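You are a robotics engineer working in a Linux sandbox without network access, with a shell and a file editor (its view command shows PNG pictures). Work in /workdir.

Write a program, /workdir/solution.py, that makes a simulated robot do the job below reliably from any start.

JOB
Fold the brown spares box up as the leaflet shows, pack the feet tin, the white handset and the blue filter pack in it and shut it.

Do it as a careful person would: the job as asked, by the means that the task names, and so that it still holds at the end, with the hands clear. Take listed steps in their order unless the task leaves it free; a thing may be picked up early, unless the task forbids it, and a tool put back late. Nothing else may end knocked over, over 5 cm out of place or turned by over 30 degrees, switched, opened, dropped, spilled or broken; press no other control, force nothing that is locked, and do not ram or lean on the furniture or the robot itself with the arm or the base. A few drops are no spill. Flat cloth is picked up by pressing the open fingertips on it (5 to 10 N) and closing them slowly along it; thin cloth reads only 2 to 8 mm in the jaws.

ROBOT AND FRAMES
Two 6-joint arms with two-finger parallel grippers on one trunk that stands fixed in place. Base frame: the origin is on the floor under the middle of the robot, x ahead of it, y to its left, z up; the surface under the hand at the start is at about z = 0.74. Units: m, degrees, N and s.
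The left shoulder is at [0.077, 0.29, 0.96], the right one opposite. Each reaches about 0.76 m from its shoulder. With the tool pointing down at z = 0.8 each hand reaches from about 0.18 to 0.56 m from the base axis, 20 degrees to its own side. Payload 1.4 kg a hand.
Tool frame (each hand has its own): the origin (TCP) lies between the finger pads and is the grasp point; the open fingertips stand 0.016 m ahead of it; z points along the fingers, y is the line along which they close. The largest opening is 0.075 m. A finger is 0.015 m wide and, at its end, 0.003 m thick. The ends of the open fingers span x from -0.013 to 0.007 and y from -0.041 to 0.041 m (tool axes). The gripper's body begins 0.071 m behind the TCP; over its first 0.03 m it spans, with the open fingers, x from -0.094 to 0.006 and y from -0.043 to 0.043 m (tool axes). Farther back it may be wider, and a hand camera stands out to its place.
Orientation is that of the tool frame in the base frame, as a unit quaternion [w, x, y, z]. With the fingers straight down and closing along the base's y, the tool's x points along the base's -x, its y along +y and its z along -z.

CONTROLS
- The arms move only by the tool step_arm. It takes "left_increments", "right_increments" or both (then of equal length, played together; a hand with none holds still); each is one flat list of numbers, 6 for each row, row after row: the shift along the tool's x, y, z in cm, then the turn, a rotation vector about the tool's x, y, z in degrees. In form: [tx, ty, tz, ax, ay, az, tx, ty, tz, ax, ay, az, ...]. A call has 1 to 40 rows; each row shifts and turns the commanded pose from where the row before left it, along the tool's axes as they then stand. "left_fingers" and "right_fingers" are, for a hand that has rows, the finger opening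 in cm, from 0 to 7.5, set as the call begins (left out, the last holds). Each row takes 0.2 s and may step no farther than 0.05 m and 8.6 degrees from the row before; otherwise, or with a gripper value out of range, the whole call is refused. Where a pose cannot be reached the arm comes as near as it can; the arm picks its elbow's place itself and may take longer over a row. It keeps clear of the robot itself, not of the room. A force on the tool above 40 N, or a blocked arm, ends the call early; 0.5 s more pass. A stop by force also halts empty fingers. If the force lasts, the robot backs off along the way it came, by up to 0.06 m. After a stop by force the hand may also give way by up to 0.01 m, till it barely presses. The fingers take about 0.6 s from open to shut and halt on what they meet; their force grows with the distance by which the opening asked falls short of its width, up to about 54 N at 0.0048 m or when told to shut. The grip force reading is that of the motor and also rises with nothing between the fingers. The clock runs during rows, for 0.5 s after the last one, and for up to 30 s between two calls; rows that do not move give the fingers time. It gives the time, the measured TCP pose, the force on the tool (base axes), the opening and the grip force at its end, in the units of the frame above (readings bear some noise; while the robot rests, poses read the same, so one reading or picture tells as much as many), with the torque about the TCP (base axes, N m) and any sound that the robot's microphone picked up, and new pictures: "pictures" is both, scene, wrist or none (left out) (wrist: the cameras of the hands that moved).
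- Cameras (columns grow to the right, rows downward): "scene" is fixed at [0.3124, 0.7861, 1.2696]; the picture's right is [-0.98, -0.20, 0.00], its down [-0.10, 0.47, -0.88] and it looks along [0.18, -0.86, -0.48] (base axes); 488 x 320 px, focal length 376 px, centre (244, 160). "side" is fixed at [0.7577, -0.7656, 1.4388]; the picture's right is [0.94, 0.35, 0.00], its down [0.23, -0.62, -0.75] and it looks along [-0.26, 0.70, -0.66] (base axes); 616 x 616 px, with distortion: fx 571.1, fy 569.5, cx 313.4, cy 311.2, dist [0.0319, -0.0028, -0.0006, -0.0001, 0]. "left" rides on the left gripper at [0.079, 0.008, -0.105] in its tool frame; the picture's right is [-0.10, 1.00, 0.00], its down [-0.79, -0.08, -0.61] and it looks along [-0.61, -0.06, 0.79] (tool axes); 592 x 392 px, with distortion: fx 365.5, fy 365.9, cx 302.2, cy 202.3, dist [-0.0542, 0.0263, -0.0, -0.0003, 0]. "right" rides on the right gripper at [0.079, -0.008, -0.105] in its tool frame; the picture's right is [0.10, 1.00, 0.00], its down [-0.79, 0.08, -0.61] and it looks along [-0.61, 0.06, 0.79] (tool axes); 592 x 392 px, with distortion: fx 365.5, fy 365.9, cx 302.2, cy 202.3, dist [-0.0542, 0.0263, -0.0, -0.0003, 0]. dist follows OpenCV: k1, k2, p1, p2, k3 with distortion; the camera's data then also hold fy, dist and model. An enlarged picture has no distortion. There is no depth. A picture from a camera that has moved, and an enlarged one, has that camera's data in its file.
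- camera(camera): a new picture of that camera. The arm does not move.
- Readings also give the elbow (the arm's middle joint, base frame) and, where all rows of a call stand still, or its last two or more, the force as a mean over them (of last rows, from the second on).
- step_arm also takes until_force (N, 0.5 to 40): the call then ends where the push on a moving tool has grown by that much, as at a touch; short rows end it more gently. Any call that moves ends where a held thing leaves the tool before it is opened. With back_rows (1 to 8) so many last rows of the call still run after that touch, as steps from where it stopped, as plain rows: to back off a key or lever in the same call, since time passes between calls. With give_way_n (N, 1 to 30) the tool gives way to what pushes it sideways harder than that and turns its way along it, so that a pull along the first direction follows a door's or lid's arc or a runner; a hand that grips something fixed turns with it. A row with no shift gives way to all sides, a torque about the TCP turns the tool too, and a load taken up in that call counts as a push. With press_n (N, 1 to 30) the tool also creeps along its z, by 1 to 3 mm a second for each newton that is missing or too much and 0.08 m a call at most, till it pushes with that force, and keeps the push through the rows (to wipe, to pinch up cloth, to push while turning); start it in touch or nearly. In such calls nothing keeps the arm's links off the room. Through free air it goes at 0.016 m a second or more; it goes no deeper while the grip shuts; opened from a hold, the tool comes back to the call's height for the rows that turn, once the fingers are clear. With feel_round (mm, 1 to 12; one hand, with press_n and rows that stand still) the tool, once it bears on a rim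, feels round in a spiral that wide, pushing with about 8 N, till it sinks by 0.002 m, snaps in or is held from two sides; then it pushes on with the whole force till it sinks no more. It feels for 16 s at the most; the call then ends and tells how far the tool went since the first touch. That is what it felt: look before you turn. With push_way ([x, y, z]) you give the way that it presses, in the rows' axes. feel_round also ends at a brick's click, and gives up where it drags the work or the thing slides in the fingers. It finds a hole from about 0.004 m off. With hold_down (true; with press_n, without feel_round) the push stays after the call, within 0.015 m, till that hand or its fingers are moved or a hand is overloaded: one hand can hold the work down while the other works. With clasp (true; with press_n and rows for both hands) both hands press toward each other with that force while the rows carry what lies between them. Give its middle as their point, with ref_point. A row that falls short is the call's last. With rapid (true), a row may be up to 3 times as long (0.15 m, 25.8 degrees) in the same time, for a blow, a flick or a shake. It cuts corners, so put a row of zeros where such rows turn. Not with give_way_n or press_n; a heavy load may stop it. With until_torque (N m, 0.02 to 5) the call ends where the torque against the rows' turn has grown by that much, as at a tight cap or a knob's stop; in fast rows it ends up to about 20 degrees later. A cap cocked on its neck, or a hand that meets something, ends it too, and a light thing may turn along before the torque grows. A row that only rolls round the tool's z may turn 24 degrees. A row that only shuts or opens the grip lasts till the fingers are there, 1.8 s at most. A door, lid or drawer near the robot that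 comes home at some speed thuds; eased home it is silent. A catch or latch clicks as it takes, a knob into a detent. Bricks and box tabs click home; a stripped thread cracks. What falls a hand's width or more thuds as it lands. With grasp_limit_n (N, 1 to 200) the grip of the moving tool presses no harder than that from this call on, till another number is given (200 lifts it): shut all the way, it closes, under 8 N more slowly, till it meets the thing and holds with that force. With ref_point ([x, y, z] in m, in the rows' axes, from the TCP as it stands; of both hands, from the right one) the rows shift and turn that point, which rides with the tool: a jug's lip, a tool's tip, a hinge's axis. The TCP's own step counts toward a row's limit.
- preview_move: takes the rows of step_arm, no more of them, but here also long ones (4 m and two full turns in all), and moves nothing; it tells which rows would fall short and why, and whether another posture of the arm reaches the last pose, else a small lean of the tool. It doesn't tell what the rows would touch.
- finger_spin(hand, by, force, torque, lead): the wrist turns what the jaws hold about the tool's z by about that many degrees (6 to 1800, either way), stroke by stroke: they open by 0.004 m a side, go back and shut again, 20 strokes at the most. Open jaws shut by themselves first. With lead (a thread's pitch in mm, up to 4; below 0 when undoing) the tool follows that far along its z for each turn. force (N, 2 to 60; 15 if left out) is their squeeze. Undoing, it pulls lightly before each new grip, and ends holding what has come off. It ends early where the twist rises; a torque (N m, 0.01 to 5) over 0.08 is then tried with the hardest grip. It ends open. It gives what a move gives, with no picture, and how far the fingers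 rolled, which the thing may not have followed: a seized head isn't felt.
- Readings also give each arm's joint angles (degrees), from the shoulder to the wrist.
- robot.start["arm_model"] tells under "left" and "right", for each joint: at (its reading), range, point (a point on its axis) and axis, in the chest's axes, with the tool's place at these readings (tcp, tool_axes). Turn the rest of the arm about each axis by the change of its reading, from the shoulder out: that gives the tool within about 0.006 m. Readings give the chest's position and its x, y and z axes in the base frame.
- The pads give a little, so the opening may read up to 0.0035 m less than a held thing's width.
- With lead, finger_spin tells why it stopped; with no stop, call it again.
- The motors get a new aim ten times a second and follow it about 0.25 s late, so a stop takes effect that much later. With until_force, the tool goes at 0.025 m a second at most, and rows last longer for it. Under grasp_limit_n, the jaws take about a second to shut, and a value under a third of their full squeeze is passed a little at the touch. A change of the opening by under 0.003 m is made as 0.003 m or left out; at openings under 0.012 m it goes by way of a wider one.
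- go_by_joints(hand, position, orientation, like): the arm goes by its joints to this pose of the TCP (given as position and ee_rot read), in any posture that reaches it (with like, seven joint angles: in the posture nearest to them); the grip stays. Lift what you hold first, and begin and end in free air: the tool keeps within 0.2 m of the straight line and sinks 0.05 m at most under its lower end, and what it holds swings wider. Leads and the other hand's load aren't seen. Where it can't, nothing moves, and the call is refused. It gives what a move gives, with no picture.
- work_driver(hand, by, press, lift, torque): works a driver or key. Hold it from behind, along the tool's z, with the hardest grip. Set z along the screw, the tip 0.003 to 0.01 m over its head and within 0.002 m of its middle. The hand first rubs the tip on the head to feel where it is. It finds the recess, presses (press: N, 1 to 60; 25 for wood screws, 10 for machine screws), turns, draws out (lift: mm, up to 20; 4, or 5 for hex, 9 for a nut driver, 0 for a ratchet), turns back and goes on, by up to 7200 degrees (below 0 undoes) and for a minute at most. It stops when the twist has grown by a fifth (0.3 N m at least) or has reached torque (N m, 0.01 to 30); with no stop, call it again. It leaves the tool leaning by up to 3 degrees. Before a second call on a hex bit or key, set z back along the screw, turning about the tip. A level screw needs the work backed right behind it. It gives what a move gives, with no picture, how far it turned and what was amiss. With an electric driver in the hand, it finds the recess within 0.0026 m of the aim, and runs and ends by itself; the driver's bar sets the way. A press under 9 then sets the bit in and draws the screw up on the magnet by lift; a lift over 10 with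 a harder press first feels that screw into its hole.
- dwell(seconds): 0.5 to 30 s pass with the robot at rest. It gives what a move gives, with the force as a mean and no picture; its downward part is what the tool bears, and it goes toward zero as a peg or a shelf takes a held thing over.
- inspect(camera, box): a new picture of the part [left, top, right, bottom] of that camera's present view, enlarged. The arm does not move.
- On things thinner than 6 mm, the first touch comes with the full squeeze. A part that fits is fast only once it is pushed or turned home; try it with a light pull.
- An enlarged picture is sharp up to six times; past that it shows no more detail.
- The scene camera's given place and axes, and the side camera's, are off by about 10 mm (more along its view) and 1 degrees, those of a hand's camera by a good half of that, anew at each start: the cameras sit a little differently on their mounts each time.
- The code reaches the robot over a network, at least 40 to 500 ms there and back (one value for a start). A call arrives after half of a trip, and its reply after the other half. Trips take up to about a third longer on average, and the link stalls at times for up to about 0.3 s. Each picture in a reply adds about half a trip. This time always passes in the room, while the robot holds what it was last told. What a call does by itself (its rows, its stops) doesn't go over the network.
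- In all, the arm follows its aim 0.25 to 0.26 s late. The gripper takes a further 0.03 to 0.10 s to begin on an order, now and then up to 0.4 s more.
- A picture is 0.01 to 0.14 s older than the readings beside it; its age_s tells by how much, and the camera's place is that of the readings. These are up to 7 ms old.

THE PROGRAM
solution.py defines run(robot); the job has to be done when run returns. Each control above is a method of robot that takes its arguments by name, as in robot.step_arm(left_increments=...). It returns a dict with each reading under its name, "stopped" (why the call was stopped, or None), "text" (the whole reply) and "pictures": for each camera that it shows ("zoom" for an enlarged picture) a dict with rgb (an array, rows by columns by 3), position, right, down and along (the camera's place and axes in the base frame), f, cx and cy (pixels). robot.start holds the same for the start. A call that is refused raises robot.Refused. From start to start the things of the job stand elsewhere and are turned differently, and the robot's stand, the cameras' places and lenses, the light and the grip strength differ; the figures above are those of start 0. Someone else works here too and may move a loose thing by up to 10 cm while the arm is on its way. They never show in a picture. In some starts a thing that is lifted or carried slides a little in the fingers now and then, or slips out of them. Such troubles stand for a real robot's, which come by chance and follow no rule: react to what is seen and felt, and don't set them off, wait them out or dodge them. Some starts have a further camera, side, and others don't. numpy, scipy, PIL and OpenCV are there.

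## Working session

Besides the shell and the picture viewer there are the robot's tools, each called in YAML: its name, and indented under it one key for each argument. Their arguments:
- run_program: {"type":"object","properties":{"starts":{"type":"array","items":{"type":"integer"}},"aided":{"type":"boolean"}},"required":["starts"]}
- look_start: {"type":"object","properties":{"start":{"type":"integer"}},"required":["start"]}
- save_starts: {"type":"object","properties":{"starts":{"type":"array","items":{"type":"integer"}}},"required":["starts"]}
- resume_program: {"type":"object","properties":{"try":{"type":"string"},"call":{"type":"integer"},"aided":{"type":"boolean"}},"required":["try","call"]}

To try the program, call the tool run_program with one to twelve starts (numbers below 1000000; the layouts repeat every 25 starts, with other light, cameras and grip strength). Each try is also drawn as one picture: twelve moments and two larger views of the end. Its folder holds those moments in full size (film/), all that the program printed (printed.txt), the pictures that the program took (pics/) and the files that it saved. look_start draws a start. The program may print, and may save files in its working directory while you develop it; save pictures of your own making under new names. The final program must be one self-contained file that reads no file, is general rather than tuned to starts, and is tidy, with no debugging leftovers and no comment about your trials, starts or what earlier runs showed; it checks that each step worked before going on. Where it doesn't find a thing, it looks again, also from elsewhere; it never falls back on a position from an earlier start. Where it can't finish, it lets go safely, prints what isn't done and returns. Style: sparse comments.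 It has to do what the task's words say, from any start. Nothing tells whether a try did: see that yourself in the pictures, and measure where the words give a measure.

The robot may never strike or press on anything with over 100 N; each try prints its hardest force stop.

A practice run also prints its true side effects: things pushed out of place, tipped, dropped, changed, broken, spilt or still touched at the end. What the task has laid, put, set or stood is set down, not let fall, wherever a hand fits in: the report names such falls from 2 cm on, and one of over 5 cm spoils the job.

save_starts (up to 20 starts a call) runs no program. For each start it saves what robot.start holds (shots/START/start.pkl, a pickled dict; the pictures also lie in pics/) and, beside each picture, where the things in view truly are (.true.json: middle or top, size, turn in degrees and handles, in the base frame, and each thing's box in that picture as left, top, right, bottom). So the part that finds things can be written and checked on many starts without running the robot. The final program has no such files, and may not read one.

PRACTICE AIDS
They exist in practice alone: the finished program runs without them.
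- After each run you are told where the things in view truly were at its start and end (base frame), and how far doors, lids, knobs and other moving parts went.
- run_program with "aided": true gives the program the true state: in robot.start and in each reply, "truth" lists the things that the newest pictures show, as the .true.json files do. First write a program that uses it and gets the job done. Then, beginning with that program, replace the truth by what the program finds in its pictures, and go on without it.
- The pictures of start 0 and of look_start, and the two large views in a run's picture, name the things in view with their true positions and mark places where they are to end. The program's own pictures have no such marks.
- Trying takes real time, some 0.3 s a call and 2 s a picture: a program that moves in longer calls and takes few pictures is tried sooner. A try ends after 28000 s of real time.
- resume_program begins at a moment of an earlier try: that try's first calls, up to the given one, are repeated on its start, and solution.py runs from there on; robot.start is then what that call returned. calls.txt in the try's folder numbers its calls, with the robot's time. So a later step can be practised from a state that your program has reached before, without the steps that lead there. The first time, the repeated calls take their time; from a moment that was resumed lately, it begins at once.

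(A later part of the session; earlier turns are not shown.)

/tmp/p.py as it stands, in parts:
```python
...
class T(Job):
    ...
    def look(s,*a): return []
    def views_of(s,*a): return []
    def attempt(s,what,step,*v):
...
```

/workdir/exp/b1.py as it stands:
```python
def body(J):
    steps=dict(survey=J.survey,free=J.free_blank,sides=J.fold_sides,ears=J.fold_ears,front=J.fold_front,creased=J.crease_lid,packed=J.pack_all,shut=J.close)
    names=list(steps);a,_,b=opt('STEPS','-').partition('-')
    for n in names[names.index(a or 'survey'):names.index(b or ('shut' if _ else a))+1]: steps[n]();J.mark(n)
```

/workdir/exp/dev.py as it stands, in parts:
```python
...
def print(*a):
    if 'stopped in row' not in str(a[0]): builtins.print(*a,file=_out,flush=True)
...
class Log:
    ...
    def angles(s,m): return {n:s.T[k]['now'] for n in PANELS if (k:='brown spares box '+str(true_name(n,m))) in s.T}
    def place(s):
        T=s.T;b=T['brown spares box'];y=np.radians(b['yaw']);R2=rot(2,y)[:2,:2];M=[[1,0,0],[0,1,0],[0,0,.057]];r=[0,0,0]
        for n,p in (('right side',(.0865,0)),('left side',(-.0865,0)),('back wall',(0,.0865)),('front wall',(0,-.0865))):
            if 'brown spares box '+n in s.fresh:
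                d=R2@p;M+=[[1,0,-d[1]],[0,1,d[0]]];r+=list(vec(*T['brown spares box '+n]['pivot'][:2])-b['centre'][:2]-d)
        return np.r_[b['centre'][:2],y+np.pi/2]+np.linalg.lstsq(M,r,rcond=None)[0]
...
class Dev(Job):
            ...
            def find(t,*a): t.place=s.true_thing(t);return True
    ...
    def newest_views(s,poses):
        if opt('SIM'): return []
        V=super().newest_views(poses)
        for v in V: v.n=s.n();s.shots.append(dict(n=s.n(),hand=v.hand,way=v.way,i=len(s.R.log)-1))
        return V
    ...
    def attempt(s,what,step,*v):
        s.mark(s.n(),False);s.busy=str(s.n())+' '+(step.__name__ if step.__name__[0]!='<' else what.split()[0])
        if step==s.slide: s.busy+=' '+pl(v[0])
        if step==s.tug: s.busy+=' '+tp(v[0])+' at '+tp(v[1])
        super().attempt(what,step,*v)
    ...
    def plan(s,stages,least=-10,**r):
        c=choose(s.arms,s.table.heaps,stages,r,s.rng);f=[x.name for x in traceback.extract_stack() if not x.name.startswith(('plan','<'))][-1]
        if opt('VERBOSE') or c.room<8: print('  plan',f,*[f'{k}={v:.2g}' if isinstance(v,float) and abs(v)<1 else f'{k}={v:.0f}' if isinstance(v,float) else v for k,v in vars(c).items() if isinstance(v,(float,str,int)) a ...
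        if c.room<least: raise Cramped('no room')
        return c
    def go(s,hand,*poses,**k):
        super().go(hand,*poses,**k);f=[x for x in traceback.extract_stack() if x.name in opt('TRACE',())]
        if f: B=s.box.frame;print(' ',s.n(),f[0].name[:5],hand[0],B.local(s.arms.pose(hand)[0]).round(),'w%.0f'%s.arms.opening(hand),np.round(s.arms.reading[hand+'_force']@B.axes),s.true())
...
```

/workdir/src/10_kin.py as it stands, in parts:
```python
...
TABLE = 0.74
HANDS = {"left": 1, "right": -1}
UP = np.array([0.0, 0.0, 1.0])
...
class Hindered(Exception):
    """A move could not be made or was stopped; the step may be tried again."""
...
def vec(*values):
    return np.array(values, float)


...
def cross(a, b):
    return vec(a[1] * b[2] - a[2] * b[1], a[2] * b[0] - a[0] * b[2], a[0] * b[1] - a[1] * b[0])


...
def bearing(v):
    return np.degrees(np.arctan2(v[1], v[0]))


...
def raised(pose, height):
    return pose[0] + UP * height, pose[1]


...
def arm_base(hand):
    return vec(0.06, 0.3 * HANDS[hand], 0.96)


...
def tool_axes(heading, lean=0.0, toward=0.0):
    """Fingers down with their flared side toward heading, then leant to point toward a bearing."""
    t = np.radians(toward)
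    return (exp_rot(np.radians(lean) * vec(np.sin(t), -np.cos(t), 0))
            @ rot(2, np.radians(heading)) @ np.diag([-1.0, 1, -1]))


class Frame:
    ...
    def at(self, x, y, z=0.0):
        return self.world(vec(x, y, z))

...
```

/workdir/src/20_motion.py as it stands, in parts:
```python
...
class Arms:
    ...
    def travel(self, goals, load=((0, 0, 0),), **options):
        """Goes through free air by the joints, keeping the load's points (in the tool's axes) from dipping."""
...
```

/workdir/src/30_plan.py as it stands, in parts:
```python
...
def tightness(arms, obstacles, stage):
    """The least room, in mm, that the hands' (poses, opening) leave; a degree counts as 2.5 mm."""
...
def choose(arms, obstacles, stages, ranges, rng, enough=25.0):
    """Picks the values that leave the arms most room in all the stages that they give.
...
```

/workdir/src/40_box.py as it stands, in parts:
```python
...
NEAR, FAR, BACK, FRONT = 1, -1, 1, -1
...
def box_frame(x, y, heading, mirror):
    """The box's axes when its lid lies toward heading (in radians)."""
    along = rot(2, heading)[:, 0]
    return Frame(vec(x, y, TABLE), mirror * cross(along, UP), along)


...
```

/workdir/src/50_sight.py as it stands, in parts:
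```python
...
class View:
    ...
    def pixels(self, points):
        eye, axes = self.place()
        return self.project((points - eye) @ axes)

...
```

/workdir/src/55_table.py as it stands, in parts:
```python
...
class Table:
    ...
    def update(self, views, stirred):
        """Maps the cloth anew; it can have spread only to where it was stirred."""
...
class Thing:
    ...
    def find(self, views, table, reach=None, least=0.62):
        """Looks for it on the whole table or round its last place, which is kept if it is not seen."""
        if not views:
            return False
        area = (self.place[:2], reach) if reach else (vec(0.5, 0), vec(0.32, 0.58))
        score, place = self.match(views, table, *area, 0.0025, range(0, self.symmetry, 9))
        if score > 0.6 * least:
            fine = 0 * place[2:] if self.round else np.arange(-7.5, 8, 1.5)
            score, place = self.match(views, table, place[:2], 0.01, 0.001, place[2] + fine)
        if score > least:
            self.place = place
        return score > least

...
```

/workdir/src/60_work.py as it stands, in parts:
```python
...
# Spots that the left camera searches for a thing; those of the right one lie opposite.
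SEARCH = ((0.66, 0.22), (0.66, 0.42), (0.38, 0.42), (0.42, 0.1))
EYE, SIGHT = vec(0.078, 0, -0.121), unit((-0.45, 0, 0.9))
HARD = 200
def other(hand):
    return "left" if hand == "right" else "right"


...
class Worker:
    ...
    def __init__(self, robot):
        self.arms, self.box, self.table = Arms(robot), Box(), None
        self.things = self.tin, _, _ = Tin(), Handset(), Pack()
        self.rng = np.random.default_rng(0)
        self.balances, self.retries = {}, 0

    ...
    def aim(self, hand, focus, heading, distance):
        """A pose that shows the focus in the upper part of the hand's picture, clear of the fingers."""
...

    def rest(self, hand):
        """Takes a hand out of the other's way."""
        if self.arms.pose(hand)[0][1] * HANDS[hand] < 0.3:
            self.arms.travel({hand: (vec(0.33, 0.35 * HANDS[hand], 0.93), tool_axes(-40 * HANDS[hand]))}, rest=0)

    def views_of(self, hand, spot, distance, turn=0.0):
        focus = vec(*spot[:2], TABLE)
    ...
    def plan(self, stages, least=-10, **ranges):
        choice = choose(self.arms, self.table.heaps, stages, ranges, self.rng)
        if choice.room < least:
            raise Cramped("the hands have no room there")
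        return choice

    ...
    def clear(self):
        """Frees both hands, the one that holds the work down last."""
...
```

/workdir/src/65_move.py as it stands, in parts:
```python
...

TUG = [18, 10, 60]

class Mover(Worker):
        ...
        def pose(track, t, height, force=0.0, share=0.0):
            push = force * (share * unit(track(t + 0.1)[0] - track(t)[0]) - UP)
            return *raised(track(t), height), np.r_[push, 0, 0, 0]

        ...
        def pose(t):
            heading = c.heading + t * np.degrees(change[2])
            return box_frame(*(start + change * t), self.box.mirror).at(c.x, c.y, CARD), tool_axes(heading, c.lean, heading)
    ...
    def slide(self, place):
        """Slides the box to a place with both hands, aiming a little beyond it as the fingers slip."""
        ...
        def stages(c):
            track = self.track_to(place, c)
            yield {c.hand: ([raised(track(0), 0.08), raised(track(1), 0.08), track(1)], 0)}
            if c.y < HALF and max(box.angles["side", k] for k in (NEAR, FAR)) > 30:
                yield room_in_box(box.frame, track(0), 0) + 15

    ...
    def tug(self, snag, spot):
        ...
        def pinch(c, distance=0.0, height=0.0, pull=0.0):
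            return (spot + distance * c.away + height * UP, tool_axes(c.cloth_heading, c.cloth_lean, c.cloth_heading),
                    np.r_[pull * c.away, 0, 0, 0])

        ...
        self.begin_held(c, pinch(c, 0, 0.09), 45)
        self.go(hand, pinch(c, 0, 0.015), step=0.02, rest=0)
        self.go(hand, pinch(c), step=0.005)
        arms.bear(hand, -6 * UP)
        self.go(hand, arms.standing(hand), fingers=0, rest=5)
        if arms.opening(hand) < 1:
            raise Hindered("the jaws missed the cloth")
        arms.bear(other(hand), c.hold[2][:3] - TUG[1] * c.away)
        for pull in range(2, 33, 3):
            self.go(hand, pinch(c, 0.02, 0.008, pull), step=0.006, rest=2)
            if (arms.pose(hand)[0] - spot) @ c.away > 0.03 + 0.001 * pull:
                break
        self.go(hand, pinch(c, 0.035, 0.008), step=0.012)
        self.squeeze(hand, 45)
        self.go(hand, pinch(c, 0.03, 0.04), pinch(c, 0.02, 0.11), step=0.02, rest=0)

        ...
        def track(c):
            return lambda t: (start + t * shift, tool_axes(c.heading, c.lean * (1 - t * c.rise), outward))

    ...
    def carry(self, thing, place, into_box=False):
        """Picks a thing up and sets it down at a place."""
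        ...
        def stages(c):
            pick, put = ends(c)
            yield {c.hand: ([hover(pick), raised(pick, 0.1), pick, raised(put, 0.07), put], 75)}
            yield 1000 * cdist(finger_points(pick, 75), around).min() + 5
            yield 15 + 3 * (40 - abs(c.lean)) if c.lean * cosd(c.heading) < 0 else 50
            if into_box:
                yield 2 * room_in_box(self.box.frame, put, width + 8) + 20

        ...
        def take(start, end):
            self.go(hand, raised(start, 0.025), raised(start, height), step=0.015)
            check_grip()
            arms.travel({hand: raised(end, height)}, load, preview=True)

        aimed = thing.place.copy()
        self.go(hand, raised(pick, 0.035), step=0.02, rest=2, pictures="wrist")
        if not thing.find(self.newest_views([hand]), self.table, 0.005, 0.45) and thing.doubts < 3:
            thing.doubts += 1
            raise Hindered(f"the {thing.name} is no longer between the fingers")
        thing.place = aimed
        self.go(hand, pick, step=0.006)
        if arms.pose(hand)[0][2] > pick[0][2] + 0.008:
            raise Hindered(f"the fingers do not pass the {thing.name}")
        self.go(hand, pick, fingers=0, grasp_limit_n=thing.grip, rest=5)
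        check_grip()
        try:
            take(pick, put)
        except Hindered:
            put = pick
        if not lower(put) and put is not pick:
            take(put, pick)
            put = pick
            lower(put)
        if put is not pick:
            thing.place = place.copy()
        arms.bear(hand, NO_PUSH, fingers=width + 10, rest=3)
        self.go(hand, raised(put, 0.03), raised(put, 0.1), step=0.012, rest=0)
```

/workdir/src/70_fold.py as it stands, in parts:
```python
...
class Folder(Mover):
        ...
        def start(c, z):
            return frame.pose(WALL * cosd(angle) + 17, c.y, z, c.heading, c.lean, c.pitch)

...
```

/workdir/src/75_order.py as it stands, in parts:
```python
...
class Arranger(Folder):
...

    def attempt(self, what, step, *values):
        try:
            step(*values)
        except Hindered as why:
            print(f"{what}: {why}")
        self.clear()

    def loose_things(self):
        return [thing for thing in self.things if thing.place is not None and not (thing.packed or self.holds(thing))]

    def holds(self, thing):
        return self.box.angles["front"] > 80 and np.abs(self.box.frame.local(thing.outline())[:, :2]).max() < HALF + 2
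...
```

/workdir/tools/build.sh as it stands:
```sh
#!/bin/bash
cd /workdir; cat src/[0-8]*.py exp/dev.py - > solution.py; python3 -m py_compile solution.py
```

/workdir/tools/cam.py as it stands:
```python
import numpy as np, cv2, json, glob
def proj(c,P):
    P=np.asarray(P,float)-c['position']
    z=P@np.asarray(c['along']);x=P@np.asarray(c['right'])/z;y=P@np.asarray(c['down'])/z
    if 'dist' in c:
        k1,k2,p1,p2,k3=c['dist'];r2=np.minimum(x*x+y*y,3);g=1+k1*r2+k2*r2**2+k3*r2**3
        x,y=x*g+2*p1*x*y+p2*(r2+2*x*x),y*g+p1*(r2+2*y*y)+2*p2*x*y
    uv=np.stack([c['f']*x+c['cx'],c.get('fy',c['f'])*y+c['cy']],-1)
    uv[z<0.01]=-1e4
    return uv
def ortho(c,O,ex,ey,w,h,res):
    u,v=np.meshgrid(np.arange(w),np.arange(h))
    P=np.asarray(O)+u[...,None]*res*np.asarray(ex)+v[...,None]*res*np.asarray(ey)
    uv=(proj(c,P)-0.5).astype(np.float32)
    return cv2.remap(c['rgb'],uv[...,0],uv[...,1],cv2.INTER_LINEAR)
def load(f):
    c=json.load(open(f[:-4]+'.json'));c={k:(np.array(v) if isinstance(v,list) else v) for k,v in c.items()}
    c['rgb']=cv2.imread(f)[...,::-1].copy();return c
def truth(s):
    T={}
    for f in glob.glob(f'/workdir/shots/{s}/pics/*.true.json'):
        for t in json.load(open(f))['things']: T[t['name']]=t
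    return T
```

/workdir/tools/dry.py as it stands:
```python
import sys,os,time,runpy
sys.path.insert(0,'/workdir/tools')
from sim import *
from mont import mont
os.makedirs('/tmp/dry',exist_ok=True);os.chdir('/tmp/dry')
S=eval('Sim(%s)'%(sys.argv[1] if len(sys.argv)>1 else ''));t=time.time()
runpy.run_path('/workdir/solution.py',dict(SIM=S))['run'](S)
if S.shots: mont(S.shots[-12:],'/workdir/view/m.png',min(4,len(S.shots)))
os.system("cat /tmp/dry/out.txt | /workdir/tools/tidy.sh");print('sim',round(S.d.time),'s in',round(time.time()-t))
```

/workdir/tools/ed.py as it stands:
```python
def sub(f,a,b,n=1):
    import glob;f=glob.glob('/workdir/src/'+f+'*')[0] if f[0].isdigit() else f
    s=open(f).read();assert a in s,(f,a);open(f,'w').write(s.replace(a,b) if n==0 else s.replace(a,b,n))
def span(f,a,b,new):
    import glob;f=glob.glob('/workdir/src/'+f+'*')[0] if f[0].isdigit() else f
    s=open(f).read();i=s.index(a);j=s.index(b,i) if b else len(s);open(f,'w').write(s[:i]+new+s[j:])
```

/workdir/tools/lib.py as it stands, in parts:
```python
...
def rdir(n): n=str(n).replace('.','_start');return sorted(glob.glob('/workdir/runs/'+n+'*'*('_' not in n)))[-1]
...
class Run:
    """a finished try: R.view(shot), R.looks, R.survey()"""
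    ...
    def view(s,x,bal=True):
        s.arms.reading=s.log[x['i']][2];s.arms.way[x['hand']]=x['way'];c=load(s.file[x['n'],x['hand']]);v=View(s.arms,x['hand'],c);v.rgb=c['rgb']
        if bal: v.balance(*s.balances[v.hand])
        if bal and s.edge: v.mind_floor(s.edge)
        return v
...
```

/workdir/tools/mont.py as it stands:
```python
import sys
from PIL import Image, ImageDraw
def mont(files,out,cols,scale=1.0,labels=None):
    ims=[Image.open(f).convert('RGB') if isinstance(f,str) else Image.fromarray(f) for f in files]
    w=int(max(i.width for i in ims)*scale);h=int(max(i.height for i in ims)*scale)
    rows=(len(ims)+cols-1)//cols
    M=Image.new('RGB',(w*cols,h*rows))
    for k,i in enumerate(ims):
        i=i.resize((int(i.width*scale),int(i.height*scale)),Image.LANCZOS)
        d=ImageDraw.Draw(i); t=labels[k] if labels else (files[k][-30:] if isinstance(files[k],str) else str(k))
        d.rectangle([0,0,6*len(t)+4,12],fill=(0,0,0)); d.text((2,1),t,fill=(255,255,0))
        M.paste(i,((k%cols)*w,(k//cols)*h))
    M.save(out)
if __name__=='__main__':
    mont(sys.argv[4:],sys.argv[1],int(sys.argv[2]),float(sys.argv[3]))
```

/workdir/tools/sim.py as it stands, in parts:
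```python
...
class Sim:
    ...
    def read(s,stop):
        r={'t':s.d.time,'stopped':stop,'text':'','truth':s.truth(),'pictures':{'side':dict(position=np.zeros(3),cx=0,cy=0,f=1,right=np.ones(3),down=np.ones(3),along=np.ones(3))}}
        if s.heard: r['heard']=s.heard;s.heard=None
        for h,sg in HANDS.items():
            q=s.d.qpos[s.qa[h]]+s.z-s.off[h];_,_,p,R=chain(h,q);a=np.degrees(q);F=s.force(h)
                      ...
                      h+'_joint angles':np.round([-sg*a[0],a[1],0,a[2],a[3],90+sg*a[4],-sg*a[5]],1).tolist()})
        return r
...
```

```bash
cd /workdir && cat > /tmp/z3.py <<'E'
exec(open('/workdir/tools/lib.py').read())
ims=[];L=[];x,y,half=-130,105,.07
for n in sys.argv[1:]:
    R=Run(n);out=open(rdir(n)+'/out.txt').read();want=[int(a) for a in re.findall(r'^(?:== free )?(\d+) (?:tug|slide|\d+min)',out.split('== sides')[0].split('raising')[0],re.M)][1:7];k=0
    for s in R.shots:
        if s['n'] not in want: continue
        l=[l for l in R.looks if l['n']<=s['n']][-1];B=box_frame(*l['after'][0],l['mirror']);P=B.at(x,y,2)
        v=R.view(s);c=v.pixels(P[None])[0];d=np.linalg.norm(v.place()[0]-P);r=half*365/d
        if s['hand']=='left': continue
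        M=np.float32([[140/r,0,140-c[0]*140/r],[0,140/r,140-c[1]*140/r]]);ims.append(cv2.warpAffine(v.rgb,M,(280,280),flags=cv2.INTER_CUBIC));L.append('%s %d'%(n,s['n']));k+=1
    while k<6: ims.append(np.zeros((280,280,3),np.uint8));L.append('');k+=1
mont(ims,'view/a.png',6,1,L)
E
python3 /tmp/z3.py 066.27 066.52 066.77 066.102
```

```text
(no output)
```

View /workdir/view/a.png

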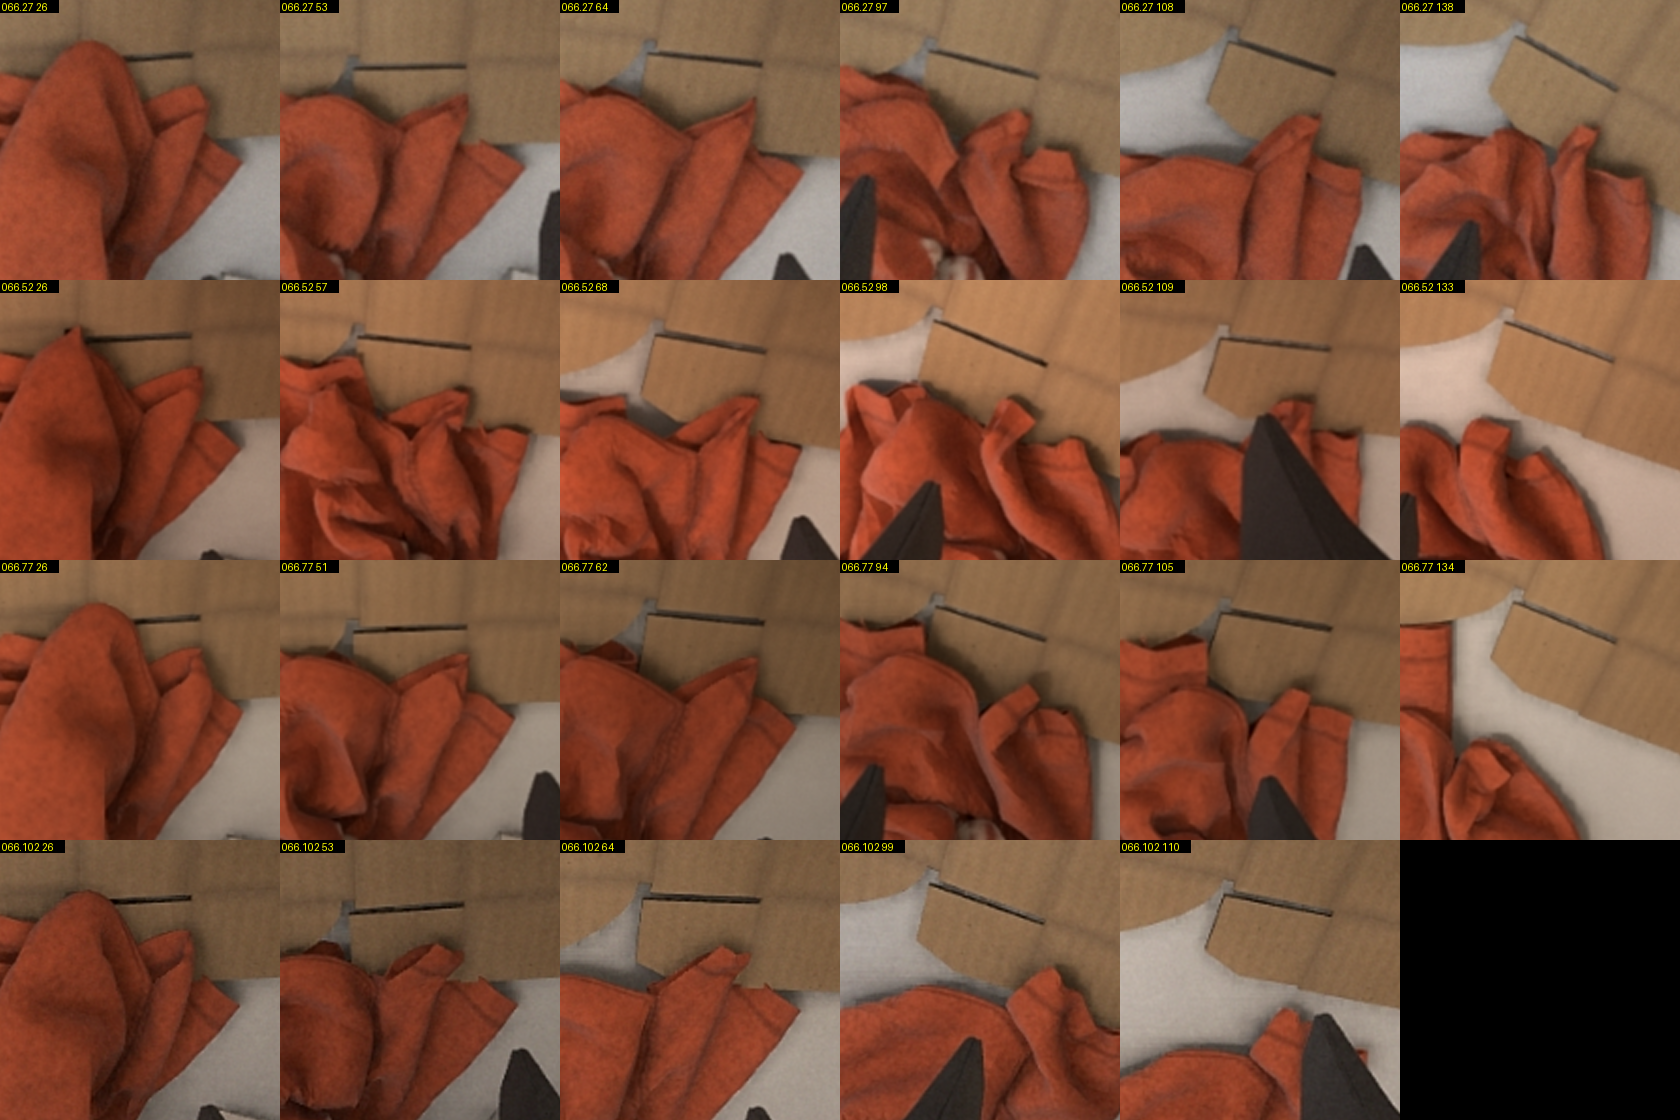

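```bash
cd /workdir && cat > /tmp/e.py <<'E'
exec(open('tools/ed.py').read())
sub('65',"([raised(track(0), 0.08), raised(track(1), 0.08), track(1)], 0)","([raised(track(t), z) for t in (0, 1) for z in (0, 0.08)], 0)")
span('60',"    def rest(self, hand):","    def views_of",'''    def rest(self, hand):
        """Takes a hand out of the other's way."""
        if np.linalg.norm(self.arms.pose(hand)[0] - RESTING[hand][0]) > 0.02:
            self.arms.travel({hand: RESTING[hand]}, rest=0)

''')
sub('60',"EYE, SIGHT =","RESTING = {hand: (vec(0.33, 0.36 * k, 0.93), tool_axes(-40 * k)) for hand, k in HANDS.items()}\nEYE, SIGHT =")
sub('60',"(0.38, 0.42), (0.42, 0.1))","(0.38, 0.42), (0.42, 0.1), (0.22, 0.3))")
sub('55',"(vec(0.5, 0), vec(0.32, 0.58))","(vec(0.48, 0), vec(0.34, 0.58))")
sub('65',"""raised(put, 0.07), put], 75)}""","""raised(put, 0.07), put], 75),
                   other(c.hand): ([RESTING[other(c.hand)]], 75)}""")
sub('65',"""            thing.doubts += 1
""","""            thing.doubts += 1
            thing.find(self.newest_views([hand]), self.table, 0.11)
""")
E
python3 /tmp/e.py; cat > /tmp/p2.py <<'E'
exec(open('/tmp/p.py').read().split('for n in sys.argv')[0])
J=T('066.85','creased');J.box.angles.update({('ear',k,BACK):92 for k in (NEAR,FAR)})
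f=J.box.frame
for th,places in ((J.things[0],[(.223,.354,0),(.173,.271,0),(.19,.3,0),(.17,.4,0),(.17,.2,0),(.2,.25,0)]),(J.things[1],[(.418,.328,180)]),(J.things[2],[(.644,-.32,168)])):
  slot=np.r_[f.at(*th.slot[:2])[:2],bearing(f.axes[:,0])+th.slot[2]]
  for p in places:
    th.place=vec(*p);print(th.name,p)
    try: J.carry(th,slot,True)
    except Stop: pass
for h in HANDS: print(tightness(J.arms,[],{h:([RESTING[h]],75)}))
for h,k in HANDS.items():
  for x,y in SEARCH:
    for turn in (0,-40,40):
      fo=vec(x,k*y,TABLE);p=J.aim(h,fo,bearing(fo-arm_base(h))+k*turn,.35);print(h,x,y,turn,'%.0f'%tightness(J.arms,[],{h:([p],75)}),end=' | ')
    print()
J=T('066.70',85)
try: J.slide(vec(.33,-.028,np.radians(84)))
except Stop: pass
E
OMP_NUM_THREADS=1 python3 /tmp/p2.py
```

```text
feet tin (0.223, 0.354, 0)
    left lean=-19 tilt=-1 spin=-21 turn=6 along=0 0 room=10
feet tin (0.173, 0.271, 0)
    left lean=-33 tilt=2 spin=1 turn=4 along=0 0 room=3
feet tin (0.19, 0.3, 0)
    left lean=-26 tilt=2 spin=8 turn=6 along=0 0 room=4
feet tin (0.17, 0.4, 0)
    left lean=-33 tilt=-1 spin=2 turn=2 along=0 0 room=3
feet tin (0.17, 0.2, 0)
    left lean=-33 tilt=1 spin=0 turn=4 along=0 0 room=3
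feet tin (0.2, 0.25, 0)
    left lean=-24 tilt=2 spin=15 turn=6 along=0 0 room=5
white handset (0.418, 0.328, 180)
    left lean=-8 tilt=-5 0 0 along=0 180 room=25
blue filter pack (0.644, -0.32, 168)
    right lean=-27 tilt=-4 0 0 along=0 180 room=25
45.98689422895845
55.62496495085111
left 0.66 0.22 0 25 | left 0.66 0.22 -40 30 | left 0.66 0.22 40 27 | 
left 0.66 0.42 0 26 | left 0.66 0.42 -40 31 | left 0.66 0.42 40 30 | 
left 0.38 0.42 0 45 | left 0.38 0.42 -40 44 | left 0.38 0.42 40 44 | 
left 0.42 0.1 0 32 | left 0.42 0.1 -40 30 | left 0.42 0.1 40 30 | 
left 0.22 0.3 0 28 | left 0.22 0.3 -40 25 | left 0.22 0.3 40 26 | 
right 0.66 0.22 0 25 | right 0.66 0.22 -40 30 | right 0.66 0.22 40 26 | 
right 0.66 0.42 0 26 | right 0.66 0.42 -40 25 | right 0.66 0.42 40 25 | 
right 0.38 0.42 0 54 | right 0.38 0.42 -40 54 | right 0.38 0.42 40 54 | 
right 0.42 0.1 0 44 | right 0.42 0.1 -40 41 | right 0.42 0.1 40 41 | 
right 0.22 0.3 0 25 | right 0.22 0.3 -40 25 | right 0.22 0.3 40 25 | 
    right y=-30 x=16 heading=0 lean=0 room=26
```

```bash
cd /workdir && cat > /tmp/e.py <<'E'
exec(open('tools/ed.py').read())
sub('60',"self.balances, self.retries = {}, 0","self.balances, self.retries, self.wariness = {}, 0, 0")
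sub('60',"choice = choose(self.arms, self.table.heaps, stages, ranges, self.rng)","choice = choose(self.arms, self.table.heaps, stages, ranges, self.rng, 25 + self.wariness)")
sub('exp/dev.py',"c=choose(s.arms,s.table.heaps,stages,r,s.rng)","c=choose(s.arms,s.table.heaps,stages,r,s.rng,25+s.wariness)")
span('75',"    def attempt(self","    def loose_things",'''    def attempt(self, what, step, *values):
        """Tries a step; if the arms fell short in it, the next plan leaves them more room."""
        try:
            step(*values)
            self.wariness = 0
        except Hindered as why:
            print(f"{what}: {why}")
            self.wariness = min(self.wariness + 10, 30) * ("out of reach" in str(why))
        self.clear()

''')
sub('65',"""        self.go(hand, raised(put, 0.03), raised(put, 0.1), step=0.012, rest=0)
""","""        self.go(hand, raised(put, 0.03), raised(put, 0.1), step=0.012, rest=0)
        if put is pick:
            raise Hindered(f"the place for the {thing.name} is out of reach")
""")
sub('65',"TUG = [18, 10, 60]","TUG = [16, 12, 60, 0]")
span('65',"        for pull in range(2, 33, 3):","        self.go(hand, pinch(c, 0.035, 0.008)","""        for pull in range(2, 30, 3):
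            low, rest = pinch(c, 0.02, 0.008, pull), 2
            way, across = [low], 0.02 * np.cross(UP, c.away)
            if pull > 9:
                if TUG[3] == 1:
                    rest = 12
                if TUG[3] == 2:
                    way += [raised(low, 0.035), low]
                if TUG[3] == 3:
                    way += [(low[0] + k * across, *low[1:]) for k in (1, -1, 0)]
                if TUG[3] == 4:
                    way = [(low[0] + 0.025 * UP, low[1], low[2] + np.r_[0.5 * pull * UP, 0, 0, 0])]
            self.go(hand, *way, step=0.008, rest=rest)
            if np.hypot(*(arms.pose(hand)[0] - spot)[:2]) > 0.03 + 0.001 * pull:
                break
""")
E
python3 /tmp/e.py; grep -n "def raised" -A3 src/10_kin.py; (cat exp/b1.py) | tools/build.sh;  export OMP_NUM_THREADS=1; time python3 tools/dry.py "box=(.40,.10,-180),mu=(.8,.5,1)" ; tail -22 /tmp/dry/out.txt
```

```text
80:def raised(pose, height):
81-    return pose[0] + UP * height, pose[1]
82-
83-
== survey 0 0min
== free 0 0min
4 tin=399,305,0 hand=643,59,-153 pack=663,-431,-68
4 park > at=400,100,-90.0 tin=458,378,-18 
19 raising > at=402,100,-90.1 sF=12 
36 raising > at=403,100,-90.4 sF=26 
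53 raising > at=400,99,-90.3 sF=63 
74 raising > at=397,99,-89.7 sN=12 
91 raising > sN=25 
108 raising > at=395,100,-89.6 sN=33 
125 raising > at=394,100,-89.2 sN=58 
145 setting > at=392,100,-89.0 sF=87 eFf=-2 eFb=-2 
163 setting > at=393,100,-89.2 sN=86 eNf=-1 eNb=-1 
== sides 182 1min
182 turning > at=393,100,-89.3 sN=78 eNb=93 eFb=-1 
198 turning > sF=79 eFb=90 
 STOP [('sweep_ear', 1669)] +216 force limit
turning an ear in: force limit
214 turning > sF=80 
227 turning > sN=75 eNf=102 
243 turning > sF=78 eFf=100 eFb=89 
== ears 259 1min
259 lift > at=393,103,-89.3 ridge=4 inner=2 
276 lift > at=393,106,-89.5 ridge=8 sN=76 
294 lift > at=392,109,-89.6 front=-1 ridge=7 inner=12 eNb=92 
314 lift > at=392,113,-89.6 front=0 ridge=8 
331 setting > at=392,113,-89.7 sN=86 
347 setting > sF=88 
363 crease > at=392,112,-89.7 front=36 ridge=52 inner=14 eNf=101 
 heard click, click
391 roll_front > at=392,112,-89.6 front=90 ridge=91 inner=90 sN=89 eNf=90 sF=89 eFf=90 
427 spread_sides > at=392,112,-89.3 ridge=90 eFb=88 
== front 442 1min
442 folding > at=393,112,-89.3 wF=13 
459 folding > at=393,113,-89.6 wF=28 
476 folding > at=392,114,-90.0 wF=69 
496 folding > at=390,114,-90.1 wF=94 
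516 folding > at=389,114,-90.4 flap=1 wN=13 
533 folding > at=388,114,-90.5 wN=30 eNb=91 
550 folding > at=389,114,-90.3 wN=66 
570 folding > at=389,115,-90.3 wN=94 wF=93 
590 folding > at=389,112,-90.3 flap=13 
607 folding > at=389,111,-90.3 flap=29 
== creased 624 2min
607 folding > 
630 fetch > wN=93 tin=418,134,-70 
 plan carry left lean=-40 tilt=6 0 0 along=4 180 room=-14
648 fetch > hand=606,197,140 
659 fetch > hand=387,66,177 
 plan carry right lean=40 tilt=6 0 180 along=-5 0 room=-7
678 fetch > pack=525,-392,-86 
689 fetch > flap=30 eFb=87 pack=344,139,91 
== packed 707 2min
707 raise_back_wall > 
707 raise_back_wall > at=387,112,-92.3 back=28 lid=-1 flap=62 eFb=88 
730 shut_lid > at=387,113,-92.3 back=87 lid=93 flap=85 eNb=89 wF=92 eFb=89 
== shut 760 3min
end 18:57 19:00 760 cpu 149 at=387,113,-92.3 front=90 ridge=90 inner=90 back=87 lid=92 flap=85 sN=89 wN=93 eNf=90 eNb=89 sF=89 wF=92 eFf=90 eFb=89
sim 1338 s in 153
496 folding > at=390,114,-90.1 wF=94   
516 folding > at=389,114,-90.4 flap=1 wN=13   
533 folding > at=388,114,-90.5 wN=30 eNb=91   
550 folding > at=389,114,-90.3 wN=66   
570 folding > at=389,115,-90.3 wN=94 wF=93   
590 folding > at=389,112,-90.3 flap=13   
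607 folding > at=389,111,-90.3 flap=29   
== creased 624 2min
607 folding >    
630 fetch > wN=93  tin=418,134,-70 
  plan carry left lean=-40 tilt=6 0 0 along=4 180 room=-14
648 fetch >   hand=606,197,140 
659 fetch >   hand=387,66,177 
  plan carry right lean=40 tilt=6 0 180 along=-5 0 room=-7
678 fetch >   pack=525,-392,-86 
689 fetch > flap=30 eFb=87  pack=344,139,91 
== packed 707 2min
707 raise_back_wall >    
707 raise_back_wall > at=387,112,-92.3 back=28 lid=-1 flap=62 eFb=88   
730 shut_lid > at=387,113,-92.3 back=87 lid=93 flap=85 eNb=89 wF=92 eFb=89   
== shut 760 3min
end 18:57 19:00 760 cpu 149 at=387,113,-92.3 front=90 ridge=90 inner=90 back=87 lid=92 flap=85 sN=89 wN=93 eNf=90 eNb=89 sF=89 wF=92 eFf=90 eFb=89
real	2m34.272s
user	2m27.284s
sys	0m2.774s
```

```bash
cd /workdir && sed -i 's/way += \[raised(low, 0.035), low\]/way += [pinch(c, 0.02, 0.045, pull), low]/' src/65_move.py && grep -n "TUG\[3\] == 2" -A1 src/65_move.py && (cat <<'E'
LIMIT=72
_run=run
def run(robot):
    global LIMIT,STEPS
    v={.0695:1,.1036:2,.0822:3,.109:4}
    for y,t in v.items():
        if abs(robot.start['left_position'][1]-y)<.0004 and robot.start['pictures']['scene']['position'][1]<-.85: TUG[3]=t;print('variant',t);STEPS='-free'
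    _run(robot)
E
cat exp/b1.py) | tools/build.sh && echo built
```

```text
94:                if TUG[3] == 2:
95-                    way += [pinch(c, 0.02, 0.045, pull), low]
built
```

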